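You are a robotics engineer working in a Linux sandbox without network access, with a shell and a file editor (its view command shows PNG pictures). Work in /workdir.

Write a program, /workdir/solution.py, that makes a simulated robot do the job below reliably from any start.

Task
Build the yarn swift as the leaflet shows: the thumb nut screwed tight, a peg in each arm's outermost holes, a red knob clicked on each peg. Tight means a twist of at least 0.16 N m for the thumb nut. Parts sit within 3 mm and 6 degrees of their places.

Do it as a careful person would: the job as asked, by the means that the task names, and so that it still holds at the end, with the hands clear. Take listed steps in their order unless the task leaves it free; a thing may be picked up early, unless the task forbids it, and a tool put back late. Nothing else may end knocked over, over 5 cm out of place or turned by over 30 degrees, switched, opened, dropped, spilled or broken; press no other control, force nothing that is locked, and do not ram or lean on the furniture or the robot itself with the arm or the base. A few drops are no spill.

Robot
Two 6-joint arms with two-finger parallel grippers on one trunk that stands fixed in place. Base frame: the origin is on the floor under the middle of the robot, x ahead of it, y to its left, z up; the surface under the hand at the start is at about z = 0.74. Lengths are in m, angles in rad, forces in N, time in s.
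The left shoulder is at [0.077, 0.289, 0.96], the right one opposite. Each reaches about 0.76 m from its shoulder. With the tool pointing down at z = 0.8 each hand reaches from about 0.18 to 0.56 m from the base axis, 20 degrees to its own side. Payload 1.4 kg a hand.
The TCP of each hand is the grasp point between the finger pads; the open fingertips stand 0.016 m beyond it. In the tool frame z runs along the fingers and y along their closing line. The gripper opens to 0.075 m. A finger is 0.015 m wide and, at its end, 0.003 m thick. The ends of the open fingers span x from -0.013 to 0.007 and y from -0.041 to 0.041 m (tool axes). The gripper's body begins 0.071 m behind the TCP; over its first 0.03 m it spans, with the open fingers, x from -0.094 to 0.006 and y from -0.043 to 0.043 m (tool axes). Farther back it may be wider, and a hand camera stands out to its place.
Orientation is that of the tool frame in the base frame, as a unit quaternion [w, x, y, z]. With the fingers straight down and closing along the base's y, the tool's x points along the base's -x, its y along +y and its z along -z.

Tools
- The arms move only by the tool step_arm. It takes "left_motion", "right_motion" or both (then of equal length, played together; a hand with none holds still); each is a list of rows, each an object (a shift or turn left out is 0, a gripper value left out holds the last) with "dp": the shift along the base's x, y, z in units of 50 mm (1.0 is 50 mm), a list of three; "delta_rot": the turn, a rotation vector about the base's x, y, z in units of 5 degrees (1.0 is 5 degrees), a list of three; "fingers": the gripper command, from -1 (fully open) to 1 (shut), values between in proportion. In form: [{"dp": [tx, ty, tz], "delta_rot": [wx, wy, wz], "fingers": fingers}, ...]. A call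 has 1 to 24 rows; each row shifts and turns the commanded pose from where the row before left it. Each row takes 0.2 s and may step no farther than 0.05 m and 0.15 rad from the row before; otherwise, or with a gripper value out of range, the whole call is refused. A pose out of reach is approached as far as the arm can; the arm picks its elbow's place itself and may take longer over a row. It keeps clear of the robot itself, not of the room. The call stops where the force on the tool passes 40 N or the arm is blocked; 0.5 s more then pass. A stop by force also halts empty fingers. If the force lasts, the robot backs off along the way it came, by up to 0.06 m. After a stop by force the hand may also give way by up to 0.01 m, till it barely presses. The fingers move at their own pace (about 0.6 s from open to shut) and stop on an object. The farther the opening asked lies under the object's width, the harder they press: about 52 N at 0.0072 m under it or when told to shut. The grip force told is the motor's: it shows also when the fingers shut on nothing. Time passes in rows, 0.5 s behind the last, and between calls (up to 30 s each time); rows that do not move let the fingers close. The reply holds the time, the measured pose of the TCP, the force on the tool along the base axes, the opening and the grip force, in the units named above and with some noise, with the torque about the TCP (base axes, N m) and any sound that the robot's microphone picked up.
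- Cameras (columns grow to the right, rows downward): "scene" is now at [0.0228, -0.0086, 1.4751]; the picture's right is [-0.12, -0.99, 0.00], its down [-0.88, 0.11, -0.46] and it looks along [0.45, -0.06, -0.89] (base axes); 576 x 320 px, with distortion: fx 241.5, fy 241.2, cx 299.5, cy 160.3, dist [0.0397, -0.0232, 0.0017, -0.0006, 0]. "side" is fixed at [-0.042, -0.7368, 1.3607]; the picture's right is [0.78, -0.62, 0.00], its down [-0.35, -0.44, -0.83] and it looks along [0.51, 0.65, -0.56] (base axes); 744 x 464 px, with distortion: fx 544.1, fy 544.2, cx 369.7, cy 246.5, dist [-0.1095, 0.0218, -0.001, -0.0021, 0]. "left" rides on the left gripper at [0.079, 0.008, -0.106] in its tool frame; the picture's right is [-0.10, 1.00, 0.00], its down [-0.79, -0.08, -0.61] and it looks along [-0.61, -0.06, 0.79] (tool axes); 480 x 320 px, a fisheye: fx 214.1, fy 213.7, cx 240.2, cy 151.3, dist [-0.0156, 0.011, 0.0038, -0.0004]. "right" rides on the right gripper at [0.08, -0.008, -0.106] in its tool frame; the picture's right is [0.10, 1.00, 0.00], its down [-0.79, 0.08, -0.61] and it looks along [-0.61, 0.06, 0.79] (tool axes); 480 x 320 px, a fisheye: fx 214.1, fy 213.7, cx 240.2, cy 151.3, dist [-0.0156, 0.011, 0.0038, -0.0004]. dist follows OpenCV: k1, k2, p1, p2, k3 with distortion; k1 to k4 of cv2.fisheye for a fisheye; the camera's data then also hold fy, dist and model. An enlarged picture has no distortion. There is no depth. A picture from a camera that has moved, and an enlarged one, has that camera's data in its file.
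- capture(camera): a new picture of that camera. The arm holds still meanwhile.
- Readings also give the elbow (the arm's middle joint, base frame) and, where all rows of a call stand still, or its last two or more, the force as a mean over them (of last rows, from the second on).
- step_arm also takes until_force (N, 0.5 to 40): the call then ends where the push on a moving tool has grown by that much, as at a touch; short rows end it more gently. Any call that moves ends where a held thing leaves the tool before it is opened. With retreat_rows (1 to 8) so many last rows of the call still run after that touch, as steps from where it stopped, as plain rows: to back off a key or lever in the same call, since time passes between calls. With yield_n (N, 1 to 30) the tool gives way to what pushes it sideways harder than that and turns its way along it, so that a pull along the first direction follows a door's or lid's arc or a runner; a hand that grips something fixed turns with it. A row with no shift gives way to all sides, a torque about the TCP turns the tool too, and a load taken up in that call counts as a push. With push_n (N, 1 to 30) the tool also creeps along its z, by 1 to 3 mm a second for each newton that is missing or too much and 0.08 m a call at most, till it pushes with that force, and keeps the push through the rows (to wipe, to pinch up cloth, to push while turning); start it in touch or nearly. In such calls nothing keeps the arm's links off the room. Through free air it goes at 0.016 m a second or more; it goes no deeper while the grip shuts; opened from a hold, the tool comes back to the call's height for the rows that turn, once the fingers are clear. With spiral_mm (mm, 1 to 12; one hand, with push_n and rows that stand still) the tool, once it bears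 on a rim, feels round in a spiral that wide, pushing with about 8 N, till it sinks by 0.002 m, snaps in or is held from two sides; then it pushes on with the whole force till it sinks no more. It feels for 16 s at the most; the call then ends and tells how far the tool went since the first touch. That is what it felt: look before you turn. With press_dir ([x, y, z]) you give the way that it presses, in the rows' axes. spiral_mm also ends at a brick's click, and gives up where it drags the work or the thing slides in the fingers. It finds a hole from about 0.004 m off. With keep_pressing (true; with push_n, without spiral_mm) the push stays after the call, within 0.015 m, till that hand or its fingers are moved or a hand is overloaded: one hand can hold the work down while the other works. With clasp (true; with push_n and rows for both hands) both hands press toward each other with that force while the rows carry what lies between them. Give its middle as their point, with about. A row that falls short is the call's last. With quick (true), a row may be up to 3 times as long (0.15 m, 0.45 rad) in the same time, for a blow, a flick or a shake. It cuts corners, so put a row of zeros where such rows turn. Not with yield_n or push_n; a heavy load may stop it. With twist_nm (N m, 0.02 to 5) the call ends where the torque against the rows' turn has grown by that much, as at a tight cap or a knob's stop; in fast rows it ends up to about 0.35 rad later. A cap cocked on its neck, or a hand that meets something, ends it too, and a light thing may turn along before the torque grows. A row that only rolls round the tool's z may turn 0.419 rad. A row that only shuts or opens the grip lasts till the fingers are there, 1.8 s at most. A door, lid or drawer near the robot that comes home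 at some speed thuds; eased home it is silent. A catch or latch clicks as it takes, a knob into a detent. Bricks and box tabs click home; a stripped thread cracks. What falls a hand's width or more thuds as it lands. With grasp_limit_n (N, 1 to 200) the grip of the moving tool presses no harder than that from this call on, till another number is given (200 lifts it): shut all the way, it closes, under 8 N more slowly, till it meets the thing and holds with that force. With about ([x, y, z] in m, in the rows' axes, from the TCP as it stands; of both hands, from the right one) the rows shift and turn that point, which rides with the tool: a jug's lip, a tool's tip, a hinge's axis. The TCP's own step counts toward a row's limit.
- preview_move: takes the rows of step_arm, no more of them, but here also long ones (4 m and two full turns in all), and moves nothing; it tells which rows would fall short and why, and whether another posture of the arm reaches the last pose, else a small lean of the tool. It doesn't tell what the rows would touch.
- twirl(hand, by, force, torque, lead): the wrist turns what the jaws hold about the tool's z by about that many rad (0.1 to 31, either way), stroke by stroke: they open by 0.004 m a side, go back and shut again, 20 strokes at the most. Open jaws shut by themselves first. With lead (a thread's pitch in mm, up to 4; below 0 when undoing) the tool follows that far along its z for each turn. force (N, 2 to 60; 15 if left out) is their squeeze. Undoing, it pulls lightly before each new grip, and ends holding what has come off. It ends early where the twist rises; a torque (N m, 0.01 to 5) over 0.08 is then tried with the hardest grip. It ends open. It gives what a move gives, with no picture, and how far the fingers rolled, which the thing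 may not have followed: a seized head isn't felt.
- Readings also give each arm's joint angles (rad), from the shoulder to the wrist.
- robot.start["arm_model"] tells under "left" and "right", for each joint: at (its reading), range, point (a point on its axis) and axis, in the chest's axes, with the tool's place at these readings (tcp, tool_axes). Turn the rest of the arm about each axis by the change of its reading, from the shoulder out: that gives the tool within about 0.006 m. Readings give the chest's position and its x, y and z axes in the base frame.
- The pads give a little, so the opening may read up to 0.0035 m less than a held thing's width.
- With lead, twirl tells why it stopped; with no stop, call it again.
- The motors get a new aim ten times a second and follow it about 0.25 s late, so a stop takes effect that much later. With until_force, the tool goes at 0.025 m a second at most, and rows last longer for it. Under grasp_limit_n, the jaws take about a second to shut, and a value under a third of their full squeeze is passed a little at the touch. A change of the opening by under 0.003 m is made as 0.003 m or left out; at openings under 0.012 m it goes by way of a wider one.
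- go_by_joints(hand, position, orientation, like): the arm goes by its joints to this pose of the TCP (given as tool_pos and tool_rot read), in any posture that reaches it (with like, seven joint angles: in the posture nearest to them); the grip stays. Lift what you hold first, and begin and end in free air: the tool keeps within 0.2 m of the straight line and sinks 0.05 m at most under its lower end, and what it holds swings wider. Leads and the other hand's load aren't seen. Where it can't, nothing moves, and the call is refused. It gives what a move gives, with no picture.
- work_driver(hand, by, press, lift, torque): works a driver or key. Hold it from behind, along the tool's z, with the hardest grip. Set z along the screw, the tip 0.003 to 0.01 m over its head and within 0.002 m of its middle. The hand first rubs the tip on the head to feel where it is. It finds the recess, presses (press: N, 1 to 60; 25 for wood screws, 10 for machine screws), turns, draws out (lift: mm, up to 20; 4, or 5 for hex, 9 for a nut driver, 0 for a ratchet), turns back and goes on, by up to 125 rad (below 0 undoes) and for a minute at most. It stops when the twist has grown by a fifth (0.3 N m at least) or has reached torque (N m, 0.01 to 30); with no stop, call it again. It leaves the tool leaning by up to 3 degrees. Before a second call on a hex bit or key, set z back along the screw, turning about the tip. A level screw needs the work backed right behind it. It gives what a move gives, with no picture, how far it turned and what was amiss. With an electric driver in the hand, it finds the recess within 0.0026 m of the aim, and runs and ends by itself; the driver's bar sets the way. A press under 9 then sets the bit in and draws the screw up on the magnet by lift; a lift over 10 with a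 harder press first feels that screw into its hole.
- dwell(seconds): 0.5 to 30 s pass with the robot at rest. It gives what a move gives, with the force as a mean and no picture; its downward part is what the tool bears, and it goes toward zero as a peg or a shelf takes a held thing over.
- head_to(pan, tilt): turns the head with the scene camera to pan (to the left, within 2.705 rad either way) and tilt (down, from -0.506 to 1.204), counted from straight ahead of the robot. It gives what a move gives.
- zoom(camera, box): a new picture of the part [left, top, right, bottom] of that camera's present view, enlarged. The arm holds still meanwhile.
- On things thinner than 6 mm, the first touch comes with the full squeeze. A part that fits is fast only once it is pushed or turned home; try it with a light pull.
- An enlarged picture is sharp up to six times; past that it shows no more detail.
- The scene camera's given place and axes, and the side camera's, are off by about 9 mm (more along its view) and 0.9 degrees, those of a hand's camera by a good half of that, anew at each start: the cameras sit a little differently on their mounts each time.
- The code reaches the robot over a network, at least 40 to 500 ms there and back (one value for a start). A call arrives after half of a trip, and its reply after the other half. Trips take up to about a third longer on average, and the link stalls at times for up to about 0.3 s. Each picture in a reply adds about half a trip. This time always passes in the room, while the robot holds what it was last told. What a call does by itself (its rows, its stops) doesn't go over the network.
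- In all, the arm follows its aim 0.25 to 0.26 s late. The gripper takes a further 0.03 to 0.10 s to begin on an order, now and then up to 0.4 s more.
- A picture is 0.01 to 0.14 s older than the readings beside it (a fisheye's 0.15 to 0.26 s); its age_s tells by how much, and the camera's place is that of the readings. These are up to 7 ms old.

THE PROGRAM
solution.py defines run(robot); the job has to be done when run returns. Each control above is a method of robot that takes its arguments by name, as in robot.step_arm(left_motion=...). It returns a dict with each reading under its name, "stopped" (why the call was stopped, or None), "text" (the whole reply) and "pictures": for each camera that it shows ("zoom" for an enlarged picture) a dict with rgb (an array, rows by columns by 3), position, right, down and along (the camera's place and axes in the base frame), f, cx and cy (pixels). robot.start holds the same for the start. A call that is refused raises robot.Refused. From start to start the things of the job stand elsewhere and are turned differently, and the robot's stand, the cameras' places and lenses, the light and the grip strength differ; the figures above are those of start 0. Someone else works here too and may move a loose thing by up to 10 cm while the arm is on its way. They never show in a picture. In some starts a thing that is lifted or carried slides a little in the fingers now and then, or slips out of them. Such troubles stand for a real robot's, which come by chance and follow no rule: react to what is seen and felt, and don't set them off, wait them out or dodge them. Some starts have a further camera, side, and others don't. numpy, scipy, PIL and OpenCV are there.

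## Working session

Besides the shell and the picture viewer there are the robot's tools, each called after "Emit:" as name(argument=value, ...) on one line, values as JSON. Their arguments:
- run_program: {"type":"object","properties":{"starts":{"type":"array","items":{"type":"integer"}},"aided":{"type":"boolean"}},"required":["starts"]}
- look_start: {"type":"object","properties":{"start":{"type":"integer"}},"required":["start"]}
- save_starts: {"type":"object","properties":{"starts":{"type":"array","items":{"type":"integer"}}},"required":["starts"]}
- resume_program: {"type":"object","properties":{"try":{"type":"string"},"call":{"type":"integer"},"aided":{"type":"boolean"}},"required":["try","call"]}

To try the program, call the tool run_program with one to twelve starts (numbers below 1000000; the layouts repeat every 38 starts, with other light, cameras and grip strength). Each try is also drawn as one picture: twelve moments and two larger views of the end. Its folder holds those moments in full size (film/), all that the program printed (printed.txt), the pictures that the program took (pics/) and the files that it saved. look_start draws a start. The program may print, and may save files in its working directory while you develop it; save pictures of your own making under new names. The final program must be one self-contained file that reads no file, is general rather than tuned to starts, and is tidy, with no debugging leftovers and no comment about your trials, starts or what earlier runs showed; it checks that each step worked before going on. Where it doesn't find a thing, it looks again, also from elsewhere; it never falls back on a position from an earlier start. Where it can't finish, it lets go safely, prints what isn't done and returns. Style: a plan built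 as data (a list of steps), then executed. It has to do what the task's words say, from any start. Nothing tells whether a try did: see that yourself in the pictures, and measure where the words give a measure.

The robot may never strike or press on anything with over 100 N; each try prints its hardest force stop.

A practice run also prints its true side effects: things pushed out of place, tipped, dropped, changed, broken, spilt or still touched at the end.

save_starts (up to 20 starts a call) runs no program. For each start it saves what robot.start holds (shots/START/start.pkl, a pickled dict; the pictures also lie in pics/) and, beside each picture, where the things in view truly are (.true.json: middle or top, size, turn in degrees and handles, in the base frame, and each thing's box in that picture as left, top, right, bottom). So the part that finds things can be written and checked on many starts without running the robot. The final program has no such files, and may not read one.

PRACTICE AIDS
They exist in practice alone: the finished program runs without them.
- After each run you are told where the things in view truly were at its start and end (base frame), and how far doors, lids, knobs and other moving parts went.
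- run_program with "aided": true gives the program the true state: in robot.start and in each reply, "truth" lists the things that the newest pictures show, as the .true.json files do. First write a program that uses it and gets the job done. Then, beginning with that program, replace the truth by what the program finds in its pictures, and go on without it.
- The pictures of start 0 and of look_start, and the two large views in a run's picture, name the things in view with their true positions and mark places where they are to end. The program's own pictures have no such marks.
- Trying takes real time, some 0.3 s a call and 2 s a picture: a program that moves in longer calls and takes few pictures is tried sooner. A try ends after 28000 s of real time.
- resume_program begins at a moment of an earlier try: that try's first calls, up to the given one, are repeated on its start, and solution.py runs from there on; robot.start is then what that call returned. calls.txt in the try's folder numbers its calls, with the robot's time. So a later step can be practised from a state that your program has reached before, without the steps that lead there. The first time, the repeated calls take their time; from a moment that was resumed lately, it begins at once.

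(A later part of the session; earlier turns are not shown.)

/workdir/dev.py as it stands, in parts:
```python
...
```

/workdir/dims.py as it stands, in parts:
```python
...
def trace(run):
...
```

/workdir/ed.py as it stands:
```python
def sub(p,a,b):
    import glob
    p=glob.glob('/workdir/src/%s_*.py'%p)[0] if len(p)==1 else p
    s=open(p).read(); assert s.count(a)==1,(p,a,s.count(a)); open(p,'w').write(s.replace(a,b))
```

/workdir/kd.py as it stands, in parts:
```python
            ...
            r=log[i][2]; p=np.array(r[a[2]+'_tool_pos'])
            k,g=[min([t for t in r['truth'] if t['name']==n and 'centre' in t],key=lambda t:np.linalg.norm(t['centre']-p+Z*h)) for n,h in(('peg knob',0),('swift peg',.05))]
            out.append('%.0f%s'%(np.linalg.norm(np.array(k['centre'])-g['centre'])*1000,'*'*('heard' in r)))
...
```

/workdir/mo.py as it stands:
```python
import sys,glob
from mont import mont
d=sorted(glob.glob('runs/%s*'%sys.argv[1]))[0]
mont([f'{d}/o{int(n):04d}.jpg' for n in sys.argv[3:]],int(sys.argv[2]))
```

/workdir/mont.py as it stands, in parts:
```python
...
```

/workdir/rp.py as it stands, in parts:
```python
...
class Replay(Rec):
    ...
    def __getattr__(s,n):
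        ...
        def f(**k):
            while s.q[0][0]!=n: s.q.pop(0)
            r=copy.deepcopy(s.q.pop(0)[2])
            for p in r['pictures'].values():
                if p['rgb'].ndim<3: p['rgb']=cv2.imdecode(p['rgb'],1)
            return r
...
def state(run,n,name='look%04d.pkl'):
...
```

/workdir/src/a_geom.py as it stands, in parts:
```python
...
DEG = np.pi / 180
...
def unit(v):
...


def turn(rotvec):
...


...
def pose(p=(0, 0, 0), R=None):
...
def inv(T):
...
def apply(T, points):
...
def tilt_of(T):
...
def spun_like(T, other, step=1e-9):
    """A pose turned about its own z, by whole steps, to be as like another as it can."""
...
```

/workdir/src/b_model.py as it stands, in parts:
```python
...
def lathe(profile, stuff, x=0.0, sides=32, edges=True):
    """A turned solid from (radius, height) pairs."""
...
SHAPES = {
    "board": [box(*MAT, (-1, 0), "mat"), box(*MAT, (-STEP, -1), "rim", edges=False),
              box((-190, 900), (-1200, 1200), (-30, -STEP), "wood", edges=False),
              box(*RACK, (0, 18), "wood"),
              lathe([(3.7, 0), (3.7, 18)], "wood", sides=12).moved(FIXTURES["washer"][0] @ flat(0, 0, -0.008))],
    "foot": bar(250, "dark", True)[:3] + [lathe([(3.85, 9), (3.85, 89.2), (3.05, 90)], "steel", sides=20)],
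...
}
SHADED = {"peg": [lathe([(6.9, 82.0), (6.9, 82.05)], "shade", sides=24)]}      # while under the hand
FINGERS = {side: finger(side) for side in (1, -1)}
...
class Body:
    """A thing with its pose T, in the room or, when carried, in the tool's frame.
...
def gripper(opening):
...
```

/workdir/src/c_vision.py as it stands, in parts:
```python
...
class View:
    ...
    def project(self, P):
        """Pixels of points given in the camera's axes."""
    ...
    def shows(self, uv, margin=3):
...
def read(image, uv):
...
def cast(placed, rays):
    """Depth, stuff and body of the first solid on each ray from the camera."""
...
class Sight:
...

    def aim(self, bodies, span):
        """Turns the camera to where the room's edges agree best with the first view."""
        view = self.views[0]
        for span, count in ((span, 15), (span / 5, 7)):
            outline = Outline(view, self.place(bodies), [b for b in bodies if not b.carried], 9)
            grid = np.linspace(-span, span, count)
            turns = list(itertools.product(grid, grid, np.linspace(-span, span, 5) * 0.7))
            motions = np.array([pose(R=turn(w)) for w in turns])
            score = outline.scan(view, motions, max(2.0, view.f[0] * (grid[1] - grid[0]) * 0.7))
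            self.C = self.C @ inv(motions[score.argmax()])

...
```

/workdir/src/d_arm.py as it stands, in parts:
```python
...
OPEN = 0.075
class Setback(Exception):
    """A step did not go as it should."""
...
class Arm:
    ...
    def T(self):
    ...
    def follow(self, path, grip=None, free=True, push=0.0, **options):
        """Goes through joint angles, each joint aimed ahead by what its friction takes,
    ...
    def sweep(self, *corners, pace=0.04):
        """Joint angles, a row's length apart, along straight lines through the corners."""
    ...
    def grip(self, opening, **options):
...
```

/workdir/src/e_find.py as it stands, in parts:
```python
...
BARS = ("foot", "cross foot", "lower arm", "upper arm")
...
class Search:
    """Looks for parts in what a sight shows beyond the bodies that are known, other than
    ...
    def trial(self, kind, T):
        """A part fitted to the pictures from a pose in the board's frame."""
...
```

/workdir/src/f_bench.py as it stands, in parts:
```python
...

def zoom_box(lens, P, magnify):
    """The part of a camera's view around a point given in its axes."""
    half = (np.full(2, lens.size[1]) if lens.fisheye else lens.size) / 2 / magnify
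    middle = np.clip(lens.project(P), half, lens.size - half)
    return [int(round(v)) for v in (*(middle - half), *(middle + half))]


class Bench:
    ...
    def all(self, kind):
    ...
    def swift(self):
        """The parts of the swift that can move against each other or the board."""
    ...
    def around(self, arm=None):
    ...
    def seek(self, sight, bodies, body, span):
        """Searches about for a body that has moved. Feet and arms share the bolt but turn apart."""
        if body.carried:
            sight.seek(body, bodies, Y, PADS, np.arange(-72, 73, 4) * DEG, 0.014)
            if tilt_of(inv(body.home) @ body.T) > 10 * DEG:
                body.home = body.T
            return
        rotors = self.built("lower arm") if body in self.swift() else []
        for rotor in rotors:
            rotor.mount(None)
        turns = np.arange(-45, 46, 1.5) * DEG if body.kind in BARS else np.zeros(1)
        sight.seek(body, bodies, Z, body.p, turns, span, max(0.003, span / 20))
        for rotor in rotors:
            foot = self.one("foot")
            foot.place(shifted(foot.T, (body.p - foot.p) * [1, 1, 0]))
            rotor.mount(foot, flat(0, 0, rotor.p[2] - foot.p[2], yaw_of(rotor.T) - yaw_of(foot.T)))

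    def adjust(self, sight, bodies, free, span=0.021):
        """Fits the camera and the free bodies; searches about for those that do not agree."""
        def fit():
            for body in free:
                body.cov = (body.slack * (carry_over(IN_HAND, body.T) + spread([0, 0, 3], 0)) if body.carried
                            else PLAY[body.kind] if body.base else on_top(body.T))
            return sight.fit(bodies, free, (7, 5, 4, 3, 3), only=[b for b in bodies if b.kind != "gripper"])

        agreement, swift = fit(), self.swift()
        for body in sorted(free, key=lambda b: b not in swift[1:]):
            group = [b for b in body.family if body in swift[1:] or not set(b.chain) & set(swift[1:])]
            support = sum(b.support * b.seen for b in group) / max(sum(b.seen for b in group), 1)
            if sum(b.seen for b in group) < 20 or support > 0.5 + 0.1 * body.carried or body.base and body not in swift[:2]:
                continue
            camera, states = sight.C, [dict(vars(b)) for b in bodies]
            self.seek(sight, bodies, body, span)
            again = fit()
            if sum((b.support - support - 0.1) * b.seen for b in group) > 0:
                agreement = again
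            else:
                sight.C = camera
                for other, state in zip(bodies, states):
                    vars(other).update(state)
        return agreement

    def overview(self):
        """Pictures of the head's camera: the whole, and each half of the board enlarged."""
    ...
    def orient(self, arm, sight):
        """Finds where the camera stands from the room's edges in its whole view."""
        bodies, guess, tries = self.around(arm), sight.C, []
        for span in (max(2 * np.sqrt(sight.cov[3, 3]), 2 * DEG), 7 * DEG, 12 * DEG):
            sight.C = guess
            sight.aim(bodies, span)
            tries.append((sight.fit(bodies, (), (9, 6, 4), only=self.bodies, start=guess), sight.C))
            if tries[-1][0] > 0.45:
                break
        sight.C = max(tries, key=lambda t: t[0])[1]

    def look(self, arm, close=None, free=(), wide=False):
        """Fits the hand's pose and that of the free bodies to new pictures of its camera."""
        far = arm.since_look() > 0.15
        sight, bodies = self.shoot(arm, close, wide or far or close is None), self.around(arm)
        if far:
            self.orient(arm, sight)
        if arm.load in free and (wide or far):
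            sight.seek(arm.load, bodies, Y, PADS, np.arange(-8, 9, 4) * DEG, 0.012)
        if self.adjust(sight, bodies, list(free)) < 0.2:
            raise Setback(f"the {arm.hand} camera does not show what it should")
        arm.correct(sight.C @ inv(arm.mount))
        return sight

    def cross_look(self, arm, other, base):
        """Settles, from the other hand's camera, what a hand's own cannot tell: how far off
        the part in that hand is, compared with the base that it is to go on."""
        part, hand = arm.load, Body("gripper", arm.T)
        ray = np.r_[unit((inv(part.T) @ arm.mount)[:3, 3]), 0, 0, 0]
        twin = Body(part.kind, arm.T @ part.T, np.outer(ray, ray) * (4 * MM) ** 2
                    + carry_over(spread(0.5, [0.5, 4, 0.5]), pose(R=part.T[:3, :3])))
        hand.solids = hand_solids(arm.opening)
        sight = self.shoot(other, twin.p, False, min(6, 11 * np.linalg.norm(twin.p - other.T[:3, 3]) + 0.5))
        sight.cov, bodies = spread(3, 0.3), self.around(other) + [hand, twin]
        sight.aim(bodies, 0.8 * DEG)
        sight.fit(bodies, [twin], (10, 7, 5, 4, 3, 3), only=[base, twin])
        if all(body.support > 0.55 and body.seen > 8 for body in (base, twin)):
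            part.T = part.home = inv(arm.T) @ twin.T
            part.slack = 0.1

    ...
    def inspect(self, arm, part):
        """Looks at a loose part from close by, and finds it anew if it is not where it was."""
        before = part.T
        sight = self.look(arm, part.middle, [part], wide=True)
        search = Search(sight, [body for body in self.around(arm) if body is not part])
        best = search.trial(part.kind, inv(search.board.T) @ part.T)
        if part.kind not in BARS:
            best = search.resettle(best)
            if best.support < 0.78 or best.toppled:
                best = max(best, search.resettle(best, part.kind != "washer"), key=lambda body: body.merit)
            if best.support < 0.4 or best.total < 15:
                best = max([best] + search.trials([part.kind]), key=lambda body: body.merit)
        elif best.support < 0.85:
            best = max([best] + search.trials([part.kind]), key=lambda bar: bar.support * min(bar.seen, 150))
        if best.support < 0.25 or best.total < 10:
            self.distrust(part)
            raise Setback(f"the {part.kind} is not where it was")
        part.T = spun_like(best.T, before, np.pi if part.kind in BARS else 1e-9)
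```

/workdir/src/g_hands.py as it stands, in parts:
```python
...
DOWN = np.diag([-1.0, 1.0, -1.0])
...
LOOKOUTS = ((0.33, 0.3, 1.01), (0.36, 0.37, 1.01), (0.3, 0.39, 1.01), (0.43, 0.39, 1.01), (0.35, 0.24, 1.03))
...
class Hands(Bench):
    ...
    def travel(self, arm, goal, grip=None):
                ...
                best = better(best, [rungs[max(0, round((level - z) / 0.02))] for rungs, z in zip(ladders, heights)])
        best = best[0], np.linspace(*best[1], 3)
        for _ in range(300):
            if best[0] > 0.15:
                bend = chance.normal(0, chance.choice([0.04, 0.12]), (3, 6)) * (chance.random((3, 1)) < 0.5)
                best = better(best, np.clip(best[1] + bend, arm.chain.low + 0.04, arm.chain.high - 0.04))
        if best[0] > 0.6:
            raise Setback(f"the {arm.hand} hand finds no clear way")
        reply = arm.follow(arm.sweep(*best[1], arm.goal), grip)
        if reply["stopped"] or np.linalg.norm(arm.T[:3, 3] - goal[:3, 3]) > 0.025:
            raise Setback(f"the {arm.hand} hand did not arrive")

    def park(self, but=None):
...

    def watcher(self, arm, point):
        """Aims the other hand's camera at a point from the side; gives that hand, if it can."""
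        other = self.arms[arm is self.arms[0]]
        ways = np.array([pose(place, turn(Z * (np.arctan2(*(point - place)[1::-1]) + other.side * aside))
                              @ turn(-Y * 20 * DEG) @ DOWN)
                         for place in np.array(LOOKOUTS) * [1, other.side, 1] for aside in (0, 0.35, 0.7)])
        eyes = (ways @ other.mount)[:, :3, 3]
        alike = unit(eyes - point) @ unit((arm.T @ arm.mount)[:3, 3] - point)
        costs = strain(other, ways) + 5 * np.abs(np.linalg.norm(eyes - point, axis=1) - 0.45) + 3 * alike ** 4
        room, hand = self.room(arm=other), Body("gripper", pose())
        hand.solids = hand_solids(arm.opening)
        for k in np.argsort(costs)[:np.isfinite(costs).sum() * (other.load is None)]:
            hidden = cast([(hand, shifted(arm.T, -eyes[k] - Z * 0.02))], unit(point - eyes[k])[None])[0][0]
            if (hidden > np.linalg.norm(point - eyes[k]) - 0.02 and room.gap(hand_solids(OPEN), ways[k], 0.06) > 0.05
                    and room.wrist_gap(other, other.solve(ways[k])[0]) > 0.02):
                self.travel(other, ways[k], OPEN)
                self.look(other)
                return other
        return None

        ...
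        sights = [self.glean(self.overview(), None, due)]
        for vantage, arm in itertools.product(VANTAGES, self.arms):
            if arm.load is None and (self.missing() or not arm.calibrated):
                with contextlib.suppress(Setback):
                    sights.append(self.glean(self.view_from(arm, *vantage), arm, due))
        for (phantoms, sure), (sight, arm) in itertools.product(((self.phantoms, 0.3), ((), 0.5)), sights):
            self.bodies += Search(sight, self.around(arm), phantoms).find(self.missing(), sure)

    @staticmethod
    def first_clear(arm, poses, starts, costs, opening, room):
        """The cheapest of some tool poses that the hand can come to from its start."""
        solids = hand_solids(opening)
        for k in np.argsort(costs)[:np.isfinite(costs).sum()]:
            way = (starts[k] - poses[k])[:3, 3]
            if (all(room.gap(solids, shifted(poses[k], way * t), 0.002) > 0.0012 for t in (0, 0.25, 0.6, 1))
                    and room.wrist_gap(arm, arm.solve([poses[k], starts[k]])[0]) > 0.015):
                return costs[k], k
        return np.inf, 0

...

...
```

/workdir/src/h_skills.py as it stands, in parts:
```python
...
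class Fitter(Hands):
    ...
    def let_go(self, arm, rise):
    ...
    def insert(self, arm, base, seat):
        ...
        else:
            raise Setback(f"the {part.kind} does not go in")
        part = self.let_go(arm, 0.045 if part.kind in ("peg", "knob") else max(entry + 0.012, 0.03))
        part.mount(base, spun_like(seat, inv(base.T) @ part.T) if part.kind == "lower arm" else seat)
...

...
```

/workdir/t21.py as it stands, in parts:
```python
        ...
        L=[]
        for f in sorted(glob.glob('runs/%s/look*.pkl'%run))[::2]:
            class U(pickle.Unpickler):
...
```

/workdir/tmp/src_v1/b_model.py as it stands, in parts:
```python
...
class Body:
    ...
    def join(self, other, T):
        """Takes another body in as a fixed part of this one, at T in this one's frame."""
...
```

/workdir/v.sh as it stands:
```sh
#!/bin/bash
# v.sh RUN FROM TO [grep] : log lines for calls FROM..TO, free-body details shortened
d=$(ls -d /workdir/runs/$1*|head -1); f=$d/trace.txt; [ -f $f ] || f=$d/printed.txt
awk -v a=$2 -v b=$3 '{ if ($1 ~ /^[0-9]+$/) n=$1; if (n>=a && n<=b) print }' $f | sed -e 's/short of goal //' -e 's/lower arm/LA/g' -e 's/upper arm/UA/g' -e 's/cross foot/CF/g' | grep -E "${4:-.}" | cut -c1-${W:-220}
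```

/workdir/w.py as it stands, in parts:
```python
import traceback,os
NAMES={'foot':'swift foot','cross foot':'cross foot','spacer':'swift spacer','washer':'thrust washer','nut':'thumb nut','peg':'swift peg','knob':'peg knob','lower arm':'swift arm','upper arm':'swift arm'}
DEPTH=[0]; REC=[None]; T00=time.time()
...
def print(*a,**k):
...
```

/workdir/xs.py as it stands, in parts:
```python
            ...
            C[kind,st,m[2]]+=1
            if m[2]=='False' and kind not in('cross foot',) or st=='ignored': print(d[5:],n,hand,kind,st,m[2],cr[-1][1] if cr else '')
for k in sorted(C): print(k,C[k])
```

```bash
cd /workdir && cat > notch.py <<'EOF'
from rp import *
for run in sys.argv[1:]:
  for d in sorted(glob.glob('/workdir/runs/%s*'%run)):
    out=[]
    for l in open(d+'/trace.txt'):
        w=l.split()
        if len(w)>4 and w[1]=='inspect' and w[4].split('@')[0]=='arm':
            n=int(w[0])+2
            try: b,(arm,close,free,wide)=state(d.split('/')[-1],n)
            except Exception as e: continue
            part=free[0]; sight=b.look(arm,close,free,wide)
            s=Search(sight,[x for x in b.around(arm) if x is not part])
            t=min([t for t in b.robot.truth if t['name']=='swift arm' and 'centre' in t],key=lambda t:np.linalg.norm(t['centre']-part.middle))
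            true='upper arm' if t['tilt']>90 else 'lower arm'; wrong=({'upper arm','lower arm'}-{true}).pop()
            r=[s.trial(k,inv(s.board.T)@part.T) for k in(true,wrong)]
            out.append('%s%s %s'%(true[0],'!'*(true!=part.kind),' '.join('%.2f/%d g%d'%(x.support,x.seen,x.total) for x in r)))
    print(d[-11:],' | '.join(out))
EOF
python3 notch.py 034 036 039
```

```text
034_start18 l 0.99/378 g1452 0.88/381 g1415 | u 0.99/385 g1714 0.88/387 g1725
034_start39 l 0.99/371 g1664 0.85/374 g1614 | u 0.99/380 g1584 0.83/378 g1590
034_start46 l 0.99/371 g1741 0.84/372 g1709 | u 1.00/381 g1442 0.88/375 g1441
034_start51 l 0.93/367 g1808 0.77/368 g1772 | u 0.95/288 g1492 0.84/286 g1486
036_start39 l 0.99/374 g1624 0.84/378 g1581 | u 0.99/387 g1569 0.82/383 g1577
036_start44 l 0.98/377 g1931 0.82/382 g1897 | u 0.98/367 g1351 0.84/365 g1355
036_start51 l 0.98/346 g1825 0.79/341 g1777 | u 0.99/418 g1476 0.91/415 g1465
036_start56 l 0.98/377 g1376 0.83/381 g1335 | u 1.00/384 g1639 0.87/380 g1648
039_start10 
039_start11 l 0.97/363 g914 0.86/365 g878 | u 0.99/373 g1716 0.84/370 g1728
039_start12 l 0.98/298 g1703 0.83/291 g1647 | u 0.99/252 g1428 0.85/255 g1413
/039_start2 l 0.98/292 g1647 0.84/291 g1599 | u 1.00/209 g1509 0.79/209 g1499
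/039_start3 l 0.99/199 g1400 0.86/209 g1372 | u 0.73/352 g1913 0.59/357 g1901
/039_start4 l 0.99/366 g1623 0.84/371 g1569 | u 1.00/370 g1825 0.87/367 g1839
/039_start5 l 0.98/342 g1695 0.84/345 g1639 | u 0.93/365 g1824 0.70/368 g1820
/039_start9 u! 0.99/383 g1031 0.85/383 g1039 | l! 0.93/220 g1551 0.72/218 g1502
```

```bash
cd /workdir && W=420 ./v.sh 039_start4 436 482 "look|push_arms|travel" | sed -E 's/\| (UA) [^|]*//g; s/\[[-0-9. ]*\] //g' | cut -c1-170; python3 mo.py 039_start4 2 480 512 2>&1 | tail -1; ls runs/039_start4/o05[01]*
```

```text
 436  look board 0.97 | foot 0.00/0 E[-7,18,0]y-0t0/0 | LA 0.00/0 E[-6,18,0]y0t0/0 | peg 0.97/156 E[-7,17,1]t1/0
 436  push_arms 1.571
 437   travel left [260, 370, 1010] off [-0.1 -0.5 -0.3 0.1 0.3 -0.3]
 438   travel right [296, 12, 865] off [-1.7 0.5 2.0 -0.3 -0.5 0.3]
 439   look board 0.97 | foot 0.85/65 E[-6,18,0]y0t0/0 | LA 0.91/128 E[-6,18,0]y-0t0/0 
 439   -> push_arms True
 439  push_arms 1.161
 440   travel right [290, -171, 865] off [-1.8 -1.8 -4.7 0.4 1.0 0]
 441   look board 0.97 | foot 0.99/72 E[-6,16,0]y-1t0/0 | LA 0.98/114 E[-6,16,0]y-0t1/0 
 441   -> push_arms True
 441  push_arms 1.730
 442   travel right [312, 19, 865] off [-1.1 0 2.5 0.4 0.1 -0.2]
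 443   look board 0.98 | foot 0.90/41 E[-5,11,0]y-0t0/0 | LA 0.98/193 E[-6,11,0]y-0t1/0 
 443   -> push_arms True
 443  push_arms 0.953
 444   travel right [250, -116, 865] off [1.1 0.2 -1.0 -0.1 0.2 0]
 445   look board 0.89 | foot 0.90/59 E[-7,14,0]y0t0/0 | LA 0.98/108 E[-7,15,0]y-90t1/0 
 445   -> push_arms True
 445  push_arms 1.025
 446   travel right [245, -98, 865] off [0 1.3 -2.2 0.4 -0.2 0.2]
 447   look board 0.85 | foot 0.85/61 E[-8,15,0]y1t0/0 | LA 0.99/115 E[-8,15,0]y90t1/0 
 451   look board 0.95 | foot 1.00/62 E[-5,16,0]y1t0/0 | LA 1.00/77 E[-5,16,0]y89t1/0 
 451   -> push_arms True
 451  push_arms 1.548
 452   travel right [279, -31, 865] off [2.1 -0.5 4.8 0.1 -0.9 0]
 453   look board 1.00 | foot 0.94/53 E[-5,15,0]y1t0/0 | LA 0.93/141 E[-5,15,0]y-89t1/0 
 453   -> push_arms True
 453  push_arms 1.215
 454   travel right [263, -63, 865] off [-4.2 -3.5 1.2 -1.2 0.9 0.2]
 455   look board 1.00 | foot 0.84/44 E[-5,15,0]y1t0/0 | LA 0.97/125 E[-6,15,0]y-89t0/0 
 460   look board 0.91 | foot 0.86/57 E[-6,17,0]y-90t0/0 | LA 0.97/107 E[-6,18,0]y-0t1/0 
 460   -> push_arms True
 460  push_arms -0.375
 461   travel right [383, -224, 865] off [1.3 0.6 -0.6 -0.1 -0.2 0.5]
 462   look board 0.98 | foot 0.77/64 E[-5,17,0]y90t0/0 | LA 0.94/104 E[-6,17,0]y89t0/0 
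 462   -> push_arms True
 462  push_arms 0.387
 463   travel right [393, -227, 865] off [3.2 0 0.7 0 -0.3 0]
 464   look board 0.94 | foot 1.00/67 E[-5,17,0]y89t0/0 | LA 0.92/106 E[-6,17,0]y89t0/0 
 468   look board 0.81 | foot 1.00/43 E[-5,18,0]y88t0/0 | LA 0.73/111 E[-5,18,0]y89t0/0 
 468   -> push_arms True
 469  travel right [423, -430, 863] off [8.2 3.0 7.8 -0.2 -1.7 0.4]
 471   look board 0.90 | peg 0.95/106 E[-5,16,0]t0/0
 474  look board 1.00 | peg 1.00/32 E[-5,15,-1]t0/1
 476  travel right [500, -227, 909] off [-5.2 -8.4 -4.3 -0.6 0.7 -0.3]
 477   travel left [350, 240, 1030] off [-0.6 1.6 1.8 0 0 0]
 478   look board 0.88
 480   look board 0.03 | peg 0.82/87 E[-24,-6,0]t1/1 | foot 0.99/75 E[-5,18,0]y77t0/0 | LA 0.89/80 E[-5,18,0]y78t0/0 
FileNotFoundError: [Errno 2] No such file or directory: 'runs/039_start4/o0512.jpg'
runs/039_start4/o0500.jpg
runs/039_start4/o0513.jpg
runs/039_start4/o0515.jpg
runs/039_start4/o0519.jpg
```

```bash
cd /workdir && W=200 ./v.sh 039_start2 680 709 "press|soft"; python3 tru.py 039_start2 681 688 "swift peg" "thumb nut"; W=300 ./v.sh 039_start3 104 114 | sed -E 's/\| (UA|foot|LA) [^|]*//g' | cut -c1-160; python3 tru.py 039_start3 108 113 washer
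```

```text
 680  soft  [0.1 -0.8 -4.1 -0.4 0.2 0] F [-4.6 -5.8 -2.5] tz -0.03 open 0.0224
 680  press_knob right  
 681   soft  [-3.5 -2.0 -7.6 -1.2 0.4 0.1] F [3.1 7.3 2.6] tz -0.04 open 0.0224
 682   press [1.4 -0.9 -7.8] went [2.5 -5.3 -4.9 -1.0 0.1 -0.1] F [-2.3 0 6.4]
 683   press [2 -1 -12] went [2.6 -2.9 -3.2 -0.6 0.2 -0.3] F [-4 -1 10]
 684   press [3 -2 -15] went [1.5 -1.8 -1.3 -0.3 0.1 -0.2] F [-3 2 14]
 685   press [3 -2 -18] went [0.3 -2.2 -2.1 -0.4 0.2 0] F [-4 3 18]
 686   press [4 -2 -21] went [0.1 -1.0 -1.7 -0.4 0.2 0] F [-6 0 20]
 687   press [4 -3 -23] went [-0.6 -1.9 -2.5 -0.4 0.1 0.1] F [-6 3 23]
 688   soft  [-2 -7 -11 -2 0 0] F [-1.3 -1.4 4.3] tz -0.02 open 0.0228
 688   -> press_knob False
 689  soft  [-0.8 0.6 2.5 0 -0.4 0.1] F [-2.8 -4.9 -3.0] tz -0.09 open 0.0228
 701  soft  [-0.3 0.1 -1.1 -0.2 0.1 0] F [-1.1 -1.8 1.2] tz 0.02 open 0.0228
 701  press_knob right  
 702   soft  [-4.2 -2.0 -6.6 -1.0 0.4 0.4] F [0.9 0.9 4.9] tz 0.07 open 0.0228
 703   press [1.4 -0.9 -7.8] went [1.8 -4.6 -5.4 -1.2 0.2 -0.2] F [-5.1 -4.9 7.0]
 704   press [2 -1 -12] went [0.9 -1.5 -2.9 -0.5 0.1 0] F [-5 -0 13]
 705   soft  [-0.6 -2.2 -5.1 -1.0 0 0.1] F [-0.3 1.4 3.4] tz -0.04 open 0.0228
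 706   soft  [-4.1 -1.1 -0.8 -0.3 0.5 0.2] F [0.6 2.8 -0.9] tz -0.09 open 0.0228
 706   -> press_knob True
681 F [3, 7, 3] swift peg [272, 146, 843] t4 y-142 thumb nut [404, 52, 836] t0 y4 
682 F [-2, 0, 6] swift peg [272, 144, 841] t3 y-142 thumb nut [404, 52, 836] t0 y4 
683 F [-4, -1, 10] swift peg [273, 143, 839] t1 y-142 thumb nut [404, 52, 836] t0 y4 
684 F [-3, 2, 14] swift peg [273, 142, 838] t2 y-141 thumb nut [404, 52, 836] t0 y4 
685 F [-4, 3, 18] swift peg [274, 141, 837] t3 y-141 thumb nut [404, 52, 836] t0 y4 
686 F [-6, 0, 20] swift peg [274, 140, 836] t3 y-140 thumb nut [404, 52, 836] t0 y4 
687 F [-6, 3, 23] swift peg [274, 140, 836] t3 y-140 thumb nut [404, 52, 836] t0 y4 
688 F [-1, -1, 4] swift peg [274, 142, 840] t2 y-140 thumb nut [404, 52, 836] t0 y4 
 104   look [0.3 -1.8 -0.7 -0.9 0 0.1] board 0.50
 104  line_up right foot@[451, -129, 749]  0.038 left 0
 106   look [-1.4 -0.1 2.2 0.1 0.2 -0.5] board 0.91 | washer [1 0 14 0 0 0] 0.06/77 E[8,1,16]t0/1 
 107   cross [0 0 0 0 0 0] 0.00/9 E[8,1,16]t0/1 base 0.63/41 E[7,1,0]y-1t0/0 IGNORED
 112   trim 5 x [1 2 -38 0 -0 1] -> [0.8 0.4 0.9 2.2 -3.1 -2.2] left 1.0
 113   look [1.4 -0.8 -1.3 0 -0.5 -0.3] board 1.00 | washer [-5 0 -13 -0 57 0] 0.67/46 E[6,0,-1]t60/2 
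 114   cross [0 0 0 0 0 0] 0.00/18 E[6,0,-1]t60/2 base 0.91/86 E[6,1,0]y-1t0/1 IGNORED
put the washer on the bolt: the washer has turned in the fingers, or its place has
 114 recover
108 F [-1, 0, 1] washer [444, -130, 832] t2 y-106 
109 F [2, 1, -2] washer [444, -130, 832] t2 y-106 
110 F [-2, -1, 0] washer [444, -130, 832] t2 y-105 
111 F [-3, 0, 0] washer [445, -131, 832] t2 y-104 
112 F [-1, 0, 0] washer [445, -131, 832] t2 y-103 
```

```bash
cd /workdir && python3 mo.py 039_start3 2 106 113;  W=300 ./v.sh 039_start3 92 103 | cut -c1-160
```

```text
  92  look [1.3 -0.1 -1.0 0 0.2 0.1] board 0.94 | foot [0.3 -0.4 0 0 0 0.2] 0.93/231 E[7,1,0]y-1t0/0
#### done: put the spacer on the bolt 28 calls
== checkpoint real 229s call 92
  92 take <c1.4 right washer@[484, 59, 757] pitch 28 along 0 roll 0 tilt 0>
  93  travel right [463, 39, 816] off [5.0 -3.8 5.2 0.2 -0.5 -0.4]
  93  inspect right washer@[484, 59, 757]
  95   look [0.3 -0.4 -1.2 0 -0.4 0.3] board 0.90 | washer [1.2 1.6 0 0 0 0.2] 0.90/92 E[8,1,0]t0/0
  98  trim 2 x [-0.7 -0.6 -3.1 -0.1 0.2 -0.1] -> [0.6 0.1 1.0 -0.2 0.2 -0.1] left 0.7
  99  grip 0.000 ->0.0328
 100  look [-0.6 1.5 -0.9 -0.1 0.1 0.3] board 0.90 | washer [0.9 -0.4 0 0 0 0.1] 0.43/30 E[8,2,0]t0/0
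 100  forget washer@[484, 62, 757]
 101  -> take True
 101 insert right foot@[451, -129, 749] 
 102  travel right [446, -131, 872] off [-1.8 1.3 -7.1 -0.1 0.6 0.1]
 102  watcher right 
 103   travel left [330, 300, 1010] off [-2.1 -0.7 -3.0 -0.1 1.2 -0.1]
```

View /workdir/tmp/m.png

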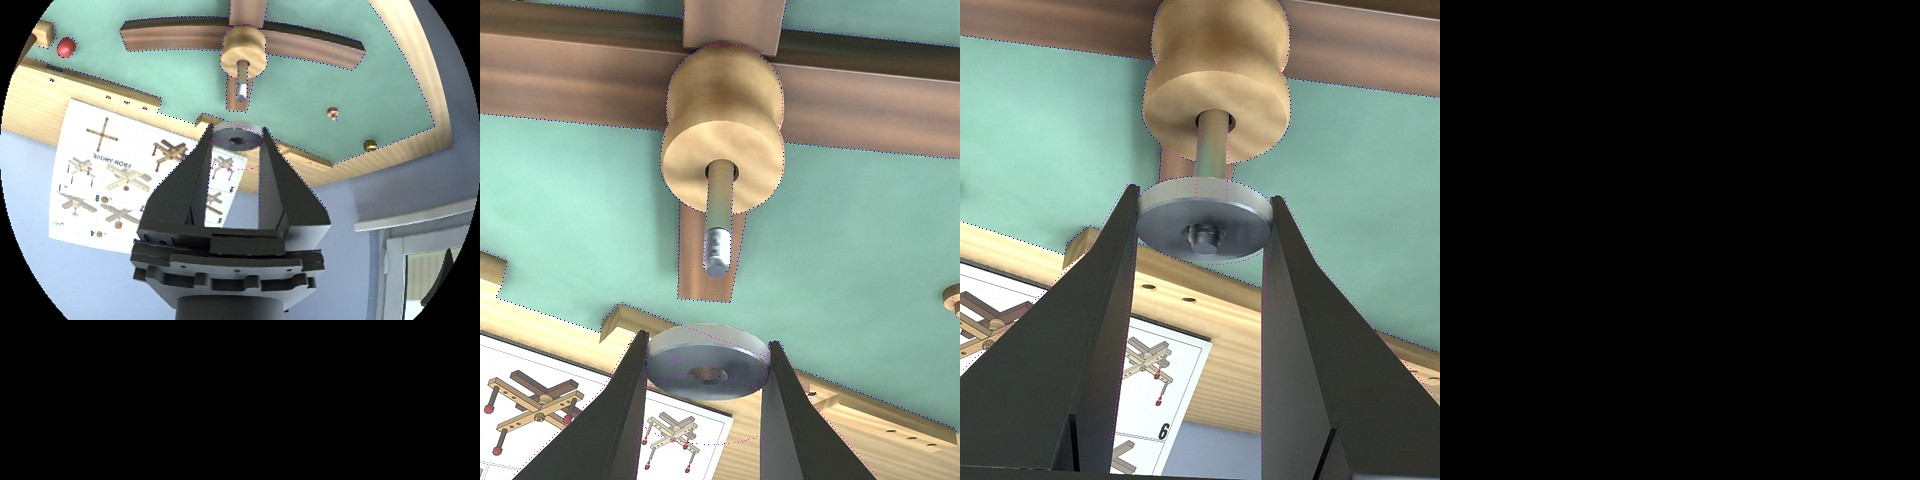

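```bash
cd /workdir && cp -r src /tmp/src_039 && cat > /tmp/p2.py <<'EOF'
from ed import sub
# washer's shaded top
sub('b','''SHADED = {"peg": [lathe([(6.9, 82.0), (6.9, 82.05)], "shade", sides=24)]}      # while under the hand''',
'''SHADED = {"peg": [lathe([(6.9, 82.0), (6.9, 82.05)], "shade", sides=24)],      # tops under the hand
          "washer": [lathe([(16.9, 5.6), (16.6, 6.05)], "steel")]}''')
# search results only count if more of the outline agrees
sub('f','''        agreement, swift = fit(), self.swift()
        for body in sorted(free, key=lambda b: b not in swift[1:]):
            group = [b for b in body.family if body in swift[1:] or not set(b.chain) & set(swift[1:])]
            support = sum(b.support * b.seen for b in group) / max(sum(b.seen for b in group), 1)
            if sum(b.seen for b in group) < 20 or support > 0.5 + 0.1 * body.carried or body.base and body not in swift[:2]:
                continue
            camera, states = sight.C, [dict(vars(b)) for b in bodies]
            self.seek(sight, bodies, body, span)
            again = fit()
            if sum((b.support - support - 0.1) * b.seen for b in group) > 0:
                agreement = again
            else:
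                sight.C = camera
                for other, state in zip(bodies, states):
                    vars(other).update(state)
        return agreement
''','''        agreement, swift = fit(), self.swift()
        for body in sorted(free, key=lambda b: b not in swift[1:]):
            group = [b for b in body.family if body in swift[1:] or not set(b.chain) & set(swift[1:])]
            support, seen = tally(group)
            enough = (0.97 if len(sight.views) > 1 else 0.6) if body.carried else 0.5
            if seen < 20 or support > enough or body.base and body not in swift[:2]:
                continue
            camera, states = sight.C, [dict(vars(b)) for b in bodies]
            self.seek(sight, bodies, body, span)
            again, (better, shown) = fit(), tally(group)
            if better > support + 0.15 * (1 - support) and better * shown > 0.8 * support * seen + 5:
                agreement = again
            else:
                sight.C = camera
                for other, state in zip(bodies, states):
                    vars(other).update(state)
        return agreement
''')
sub('f','''            sight.seek(body, bodies, Y, PADS, np.arange(-72, 73, 4) * DEG, 0.014)
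''','''            most = 8 if body.support > 0.6 else 72
            sight.seek(body, bodies, Y, PADS, np.arange(-most, most + 1, 4) * DEG, 0.014)
''')
sub('f','''        if arm.load in free and (wide or far):
            sight.seek(arm.load, bodies, Y, PADS, np.arange(-8, 9, 4) * DEG, 0.012)
''','')
sub('f','''def zoom_box(''','''def tally(bodies):
    """The share of their outlines that agreed with the last pictures, and the points on these."""
    seen = sum(body.seen for body in bodies)
    return sum(body.support * body.seen for body in bodies) / max(seen, 1), seen


def zoom_box(''')
# orient: large corrections go by what cannot have moved with the swift
sub('f','''        bodies, guess, tries = self.around(arm), sight.C, []
        for span in (max(2 * np.sqrt(sight.cov[3, 3]), 2 * DEG), 7 * DEG, 12 * DEG):
            sight.C = guess
            sight.aim(bodies, span)
            tries.append((sight.fit(bodies, (), (9, 6, 4), only=self.bodies, start=guess), sight.C))
            if tries[-1][0] > 0.45:
                break
''','''        bodies, guess, tries = self.around(arm), sight.C, []
        apart = [body for body in self.bodies if not body.base and not body.riders]
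        for span, marks in ((max(2 * np.sqrt(sight.cov[3, 3]), 2 * DEG), self.bodies),
                            (7 * DEG, apart), (12 * DEG, apart)):
            sight.C = guess
            sight.aim(bodies, span, marks)
            agreement = sight.fit(bodies, (), (9, 6, 4), only=marks, start=guess)
            tries.append((min(agreement, 1.5 * tally(apart)[0] + 10 / (1 + tally(apart)[1])), sight.C))
            if tries[-1][0] > 0.45:
                break
''')
sub('c','''    def aim(self, bodies, span):
        """Turns the camera to where the room's edges agree best with the first view."""''','''    def aim(self, bodies, span, marks):
        """Turns the camera to where the edges of the marks agree best with the first view."""''')
sub('c','[b for b in bodies if not b.carried], 9)','marks, 9)')
sub('f','sight.aim(bodies, 0.8 * DEG)','sight.aim(bodies, 0.8 * DEG, self.bodies + [twin])')
# the two arms differ only by their notch
sub('f','''        part.T = spun_like(best.T, before, np.pi if part.kind in BARS else 1e-9)
''','''        part.T = spun_like(best.T, before, np.pi if part.kind in BARS else 1e-9)
        if part.kind in TWINS and best.support + 0.03 < search.trial(
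                TWINS[part.kind], inv(search.board.T) @ part.T).support:
            self.bodies = [Body(TWINS[body.kind], body.T) if body.kind in TWINS and not body.base else body
                           for body in self.bodies]
            raise Setback("the two arms were taken for each other")
''')
sub('f','''PADS = ''','''TWINS = {"lower arm": "upper arm", "upper arm": "lower arm"}      # alike but for the notch
PADS = ''')
# fingers close only on arrival
sub('g','''        reply = arm.follow(arm.sweep(*best[1], arm.goal), grip)
        if reply["stopped"] or np.linalg.norm(arm.T[:3, 3] - goal[:3, 3]) > 0.025:
            raise Setback(f"the {arm.hand} hand did not arrive")
''','''        closing = grip is not None and grip < arm.opening - 0.002
        reply = arm.follow(arm.sweep(*best[1], arm.goal), None if closing else grip)
        if reply["stopped"] or np.linalg.norm(arm.T[:3, 3] - goal[:3, 3]) > 0.025:
            raise Setback(f"the {arm.hand} hand did not arrive")
        if closing:
            arm.grip(grip)
''')
sub('h','''self.let_go(arm, 0.045 if part.kind in ("peg", "knob") else max(entry + 0.012, 0.03))''',
'''self.let_go(arm, {"peg": 0.06, "knob": 0.045}.get(part.kind, max(entry + 0.012, 0.03)))''')
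# the watcher's own fingers must not be in the way
sub('g','''        ways = np.array([pose(place, turn(Z * (np.arctan2(*(point - place)[1::-1]) + other.side * aside))
                              @ turn(-Y * 20 * DEG) @ DOWN)
                         for place in np.array(LOOKOUTS) * [1, other.side, 1] for aside in (0, 0.35, 0.7)])
        eyes = (ways @ other.mount)[:, :3, 3]
''','''        ways = np.array([pose(place, turn(Z * (np.arctan2(*(point - place)[1::-1]) + other.side * aside))
                              @ turn(-Y * pitch * DEG) @ DOWN)
                         for place in np.array(LOOKOUTS) * [1, other.side, 1]
                         for aside in (0, 0.35, 0.7) for pitch in (20, 35, 50)])
        ways = ways[[self.in_sight(other, T, point) for T in ways]]
        eyes = (ways @ other.mount)[:, :3, 3]
''')
sub('g','''    def watcher(self, arm, point):''','''    @staticmethod
    def in_sight(arm, T, point):
        """Whether a point, with room around it, shows past the open fingers of a hand at T."""
        P = apply(inv(T @ arm.mount), point + 0.035 * np.vstack([np.zeros(3), np.eye(3), -np.eye(3)]))
        return (arm.lens.shows(arm.lens.project(P), 25).all()
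                and np.isinf(cast([(gripper(OPEN), inv(arm.mount))], unit(P))[0]).all())

    def watcher(self, arm, point):''')
EOF
python3 /tmp/p2.py && cat > rl.py <<'EOF'
"""rl.py KIND RUN.. : replays the looks with that kind in the hand; support and error against the base"""
from rp import *
import re
NAMES={'foot':'swift foot','cross foot':'cross foot','spacer':'swift spacer','washer':'thrust washer','nut':'thumb nut','peg':'swift peg','knob':'peg knob','lower arm':'swift arm','upper arm':'swift arm'}
kind=sys.argv[1]
for d in sorted(sum([glob.glob('/workdir/runs/%s*'%a) for a in sys.argv[2:]],[])):
    out=[]
    for f in sorted(glob.glob(d+'/look*.pkl')):
        n=int(f[-8:-4])
        line=[l for l in open(d+'/trace.txt') if re.match(r' *%d +look '%n,l)]
        m=line and re.search(r'board \S+ \| %s \[[^]]*\] (\S+) E(\S+)'%kind,line[0])
        if not m: continue
        b,(arm,close,free,wide)=state(d.split('/')[-1],n)
        if arm.load is None or not wide and len(out)%2==0: continue
        p=arm.load; p.solids=list(SHAPES[kind])+SHADED.get(kind,[]); T=p.T
        try: b.look(arm,close,free,wide)
        except Setback as e: out.append('%d %s'%(n,e)); continue
        c=apply(arm.T,p.middle); t=min([t for t in b.robot.truth if t['name']==NAMES[kind] and 'centre' in t],key=lambda t:np.linalg.norm(t['centre']-c))
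        out.append('%d %s %s > %.2f/%d %s t%d'%(n,m[1],m[2],p.support,p.seen,str(np.round((c-t['centre'])*1000).astype(int).tolist()).replace(' ',''),tilt_of(arm.T@p.T)/DEG))
    print(d[-11:],' | '.join(out[:2]))
EOF
time python3 rl.py washer 036 039
```

```text
Traceback (most recent call last):
  File "/workdir/rl.py", line 16, in <module>
    try: b.look(arm,close,free,wide)
         ~~~~~~^^^^^^^^^^^^^^^^^^^^^
  File "/workdir/src/f_bench.py", line 185, in look
    sight, bodies = self.shoot(arm, close, wide or far or close is None), self.around(arm)
                    ~~~~~~~~~~^^^^^^^^^^^^^^^^^^^^^^^^^^^^^^^^^^^^^^^^^^
  File "/workdir/src/f_bench.py", line 161, in shoot
    views.append(View(self.robot.capture(camera=arm.hand)["pictures"][arm.hand]))
                      ~~~~~~~~~~~~~~~~~~~~~~~~~~~~~~~~~~~~~~~~~~~~~~~^^^^^^^^^^
KeyError: 'left'

real	0m0.762s
user	0m0.821s
sys	0m0.111s
```

```bash
cd /workdir && python3 - <<'EOF'
s=open('rp.py').read()
s=s.replace("""            while s.q[0][0]!=n: s.q.pop(0)
            r=copy.deepcopy(s.q.pop(0)[2])""","""            r=copy.deepcopy([x for x in s.q if x[0]==n and x[1]['camera']==k['camera']][-1][2]) if k['camera']!='scene' else None
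            if r is None:
                while s.q[0][0]!=n or s.q[0][1]['camera']!='scene': s.q.pop(0)
                r=copy.deepcopy(s.q.pop(0)[2])""")
open('rp.py','w').write(s)
EOF
time python3 rl.py washer 036 039; python3 rl.py "upper arm" 036 039
```

```text
036_start39 149 0.95/92 [-5,-3,1]t0/0 > 0.65/137 [-5,-3,1] t0 | 154 0.95/56 [-6,-2,2]t1/1 > 0.56/90 [-6,-2,2] t1
036_start44 126 0.87/91 [7,-10,0]t0/1 > 0.65/133 [7,-10,0] t0 | 130 0.82/56 [7,-10,0]t1/1 > 0.57/87 [7,-10,0] t1
036_start51 121 0.89/95 [-12,5,2]t0/0 > 0.59/139 [-12,5,2] t0 | 124 0.86/57 [-12,6,2]t1/1 > 0.61/87 [-13,6,2] t1
036_start56 98 0.84/87 [2,-1,1]t1/1 > 0.76/136 [1,-1,2] t3 | 102 0.83/54 [1,-1,2]t2/2 > 0.61/88 [1,-1,2] t4
039_start10 
039_start11 129 0.77/90 [-3,-6,1]t1/1 > 0.64/127 [-3,-5,0] t0 | 133 0.96/57 [-3,-7,1]t2/3 > 0.57/86 [-3,-7,1] t2
039_start12 106 0.90/72 [-12,1,2]t1/0 > 0.59/121 [-12,1,2] t1 | 113 0.91/55 [-12,0,2]t1/2 > 0.62/84 [-12,0,2] t0
/039_start2 125 0.85/88 [12,-11,2]t0/1 > 0.65/130 [12,-11,2] t0 | 130 0.89/53 [13,-10,1]t1/1 > 0.61/83 [13,-10,1] t1
/039_start3 106 0.06/77 [8,1,16]t0/1 > 0.60/121 [7,0,2] t0 | 113 0.67/46 [6,0,-1]t60/2 > 0.62/81 [7,0,0] t4
/039_start4 116 0.87/84 [-5,15,0]t0/1 > 0.77/126 [-6,15,1] t2 | 123 0.76/55 [-6,15,0]t1/1 > 0.67/85 [-6,15,1] t2
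/039_start5 103 0.81/89 [-10,8,1]t0/1 > 0.73/135 [-11,8,2] t1 | 107 0.46/56 [-12,8,2]t2/1 > 0.61/88 [-13,8,2] t2
/039_start9 108 0.91/95 [10,-19,2]t0/1 > 0.65/139 [9,-19,2] t0 | 112 0.93/58 [9,-19,2]t2/2 > 0.59/93 [9,-19,2] t2
036_start39 210 0.92/210 [-6,-1,-1]y1t1/3 > 0.92/210 [-6,-1,-1] t1 | 218 0.84/203 [-6,-2,-1]y1t1/2 > 0.84/203 [-6,-2,-1] t1
036_start44 183 0.92/189 [7,-6,0]y-0t1/3 > 0.92/189 [7,-6,0] t0 | 188 0.93/179 [8,-5,-1]y-1t0/2 > 0.93/179 [8,-5,-1] t0
036_start51 177 0.97/265 [-13,5,1]y1t1/2 > 0.97/264 [-13,5,1] t0 | 182 0.96/273 [-13,6,1]y-0t1/2 > 0.96/273 [-13,6,1] t0
036_start56 153 0.95/189 [3,0,0]y-0t1/1 > 0.95/189 [3,0,0] t0 | 157 0.95/177 [3,-1,0]y0t1/1 > 0.95/177 [3,-1,0] t1
039_start10 
039_start11 182 0.91/204 [-4,-6,1]y0t1/1 > 0.91/204 [-4,-6,1] t0 | 189 0.92/193 [-4,-6,1]y-0t1/1 > 0.92/193 [-4,-6,1] t0
039_start12 167 0.96/240 [-13,2,1]y2t2/1 > 0.96/240 [-13,2,1] t1 | 173 0.97/230 [-13,2,1]y2t1/2 > 0.97/230 [-13,2,1] t0
/039_start2 181 0.98/185 [11,-7,1]y-0t3/2 > 0.98/186 [11,-7,1] t2 | 189 0.97/176 [10,-7,0]y-0t2/2 > 0.97/176 [10,-7,0] t1
/039_start3 191 0.96/225 [7,0,0]y-0t1/4 > 0.96/225 [7,0,0] t0 | 194 0.95/230 [8,-1,0]y-0t1/4 > 0.95/230 [8,-1,0] t0
/039_start4 171 0.99/201 [-4,16,0]y0t1/1 > 0.99/201 [-4,16,0] t0 | 176 0.95/197 [-4,15,0]y-0t1/1 > 0.95/197 [-4,15,0] t0
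/039_start5 153 0.92/184 [-12,9,1]y1t1/0 > 0.92/184 [-12,9,1] t0 | 160 0.90/175 [-12,10,1]y0t1/1 > 0.90/175 [-12,10,1] t0
/039_start9 180 0.43/120 [5,-14,-5]y1t6/2 > 0.54/115 [7,-15,0] t1 | 187 0.60/170 [6,-14,-5]y0t0/6 > 0.44/129 [7,-14,-6] t1
real	0m15.431s
user	0m14.694s
sys	0m0.781s
```

```bash
cd /workdir && python3 - <<'EOF'
from ed import sub
sub('b','''SHADED = {"peg": [lathe([(6.9, 82.0), (6.9, 82.05)], "shade", sides=24)],      # tops under the hand
          "washer": [lathe([(16.9, 5.6), (16.6, 6.05)], "steel")]}''','''SHADED = {"peg": [lathe([(6.9, 82.0), (6.9, 82.05)], "shade", sides=24)]}      # while under the hand''')
sub('b','"light": (0.0, 0.0, -0.22)}','"light": (0.0, 0.0, -0.22), "white": (0.22, 0.16, -0.16)}')
EOF
python3 rl.py washer 036 039;  python3 rl.py knob 036 039
```

```text
036_start39 149 0.95/92 [-5,-3,1]t0/0 > 0.99/92 [-5,-3,1] t0 | 154 0.95/56 [-6,-2,2]t1/1 > 0.98/56 [-6,-2,2] t1
036_start44 126 0.87/91 [7,-10,0]t0/1 > 0.99/91 [7,-10,0] t0 | 130 0.82/56 [7,-10,0]t1/1 > 0.96/56 [7,-10,0] t0
036_start51 121 0.89/95 [-12,5,2]t0/0 > 0.98/94 [-12,5,2] t0 | 124 0.86/57 [-12,6,2]t1/1 > 0.96/56 [-12,6,2] t1
036_start56 98 0.84/87 [2,-1,1]t1/1 > 0.97/88 [2,-1,1] t0 | 102 0.83/54 [1,-1,2]t2/2 > 0.96/53 [1,-1,2] t1
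039_start10 
039_start11 129 0.77/90 [-3,-6,1]t1/1 > 0.94/87 [-3,-5,0] t0 | 133 0.96/57 [-3,-7,1]t2/3 > 0.96/57 [-3,-7,1] t2
039_start12 106 0.90/72 [-12,1,2]t1/0 > 0.94/72 [-12,1,2] t0 | 113 0.91/55 [-12,0,2]t1/2 > 0.95/55 [-12,0,2] t1
/039_start2 125 0.85/88 [12,-11,2]t0/1 > 0.99/89 [12,-11,2] t0 | 130 0.89/53 [13,-10,1]t1/1 > 0.96/53 [13,-10,1] t1
/039_start3 106 0.06/77 [8,1,16]t0/1 > 0.87/83 [7,1,2] t0 | 113 0.67/46 [6,0,-1]t60/2 > 0.98/49 [7,1,0] t2
/039_start4 116 0.87/84 [-5,15,0]t0/1 > 0.98/84 [-5,15,0] t0 | 123 0.76/55 [-6,15,0]t1/1 > 0.96/55 [-6,15,0] t0
/039_start5 103 0.81/89 [-10,8,1]t0/1 > 0.93/89 [-10,8,1] t0 | 107 0.46/56 [-12,8,2]t2/1 > 0.95/59 [-12,8,2] t1
/039_start9 108 0.91/95 [10,-19,2]t0/1 > 0.98/93 [9,-19,2] t0 | 112 0.93/58 [9,-19,2]t2/2 > 0.93/59 [9,-19,2] t2
036_start39 538 0.87/69 [-9,-3,0]t1/1 > 0.87/69 [-9,-3,0] t0 | 546 0.91/44 [-9,-2,1]t2/2 > 0.91/44 [-9,-2,1] t1
036_start44 
036_start51 503 0.86/65 [-12,5,-1]t0/0 > 0.82/66 [-12,5,-1] t0 | 506 0.85/39 [-12,4,0]t1/0 > 0.85/39 [-12,4,0] t0
036_start56 503 0.73/55 [1,0,1]t1/1 > 0.73/56 [1,0,1] t0 | 507 0.68/41 [2,0,0]t1/2 > 0.68/41 [2,0,0] t1
039_start10 
039_start11 
039_start12 479 0.83/64 [-12,1,1]t2/3 > 0.81/64 [-12,1,1] t1 | 484 0.88/40 [-13,2,0]t1/1 > 0.88/40 [-13,2,0] t1
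/039_start2 505 0.76/63 [10,-9,-2]t1/1 > 0.77/65 [10,-9,-2] t0 | 511 0.68/40 [9,-9,0]t1/2 > 0.68/40 [9,-9,0] t1
/039_start3 495 0.84/69 [7,2,0]t1/0 > 0.85/68 [7,2,0] t1 | 499 0.70/43 [8,2,0]t1/1 > 0.70/43 [8,2,0] t1
/039_start4 672 0.95/63 [-7,17,0]t1/1 > 0.95/63 [-7,17,0] t1 | 677 0.79/39 [-7,17,0]t1/1 > 0.79/39 [-7,17,0] t1
/039_start5 524 0.64/66 [-14,6,0]t1/1 > 0.63/65 [-14,6,0] t1 | 530 0.65/43 [-14,6,2]t1/2 > 0.65/43 [-14,6,2] t0
/039_start9 
```

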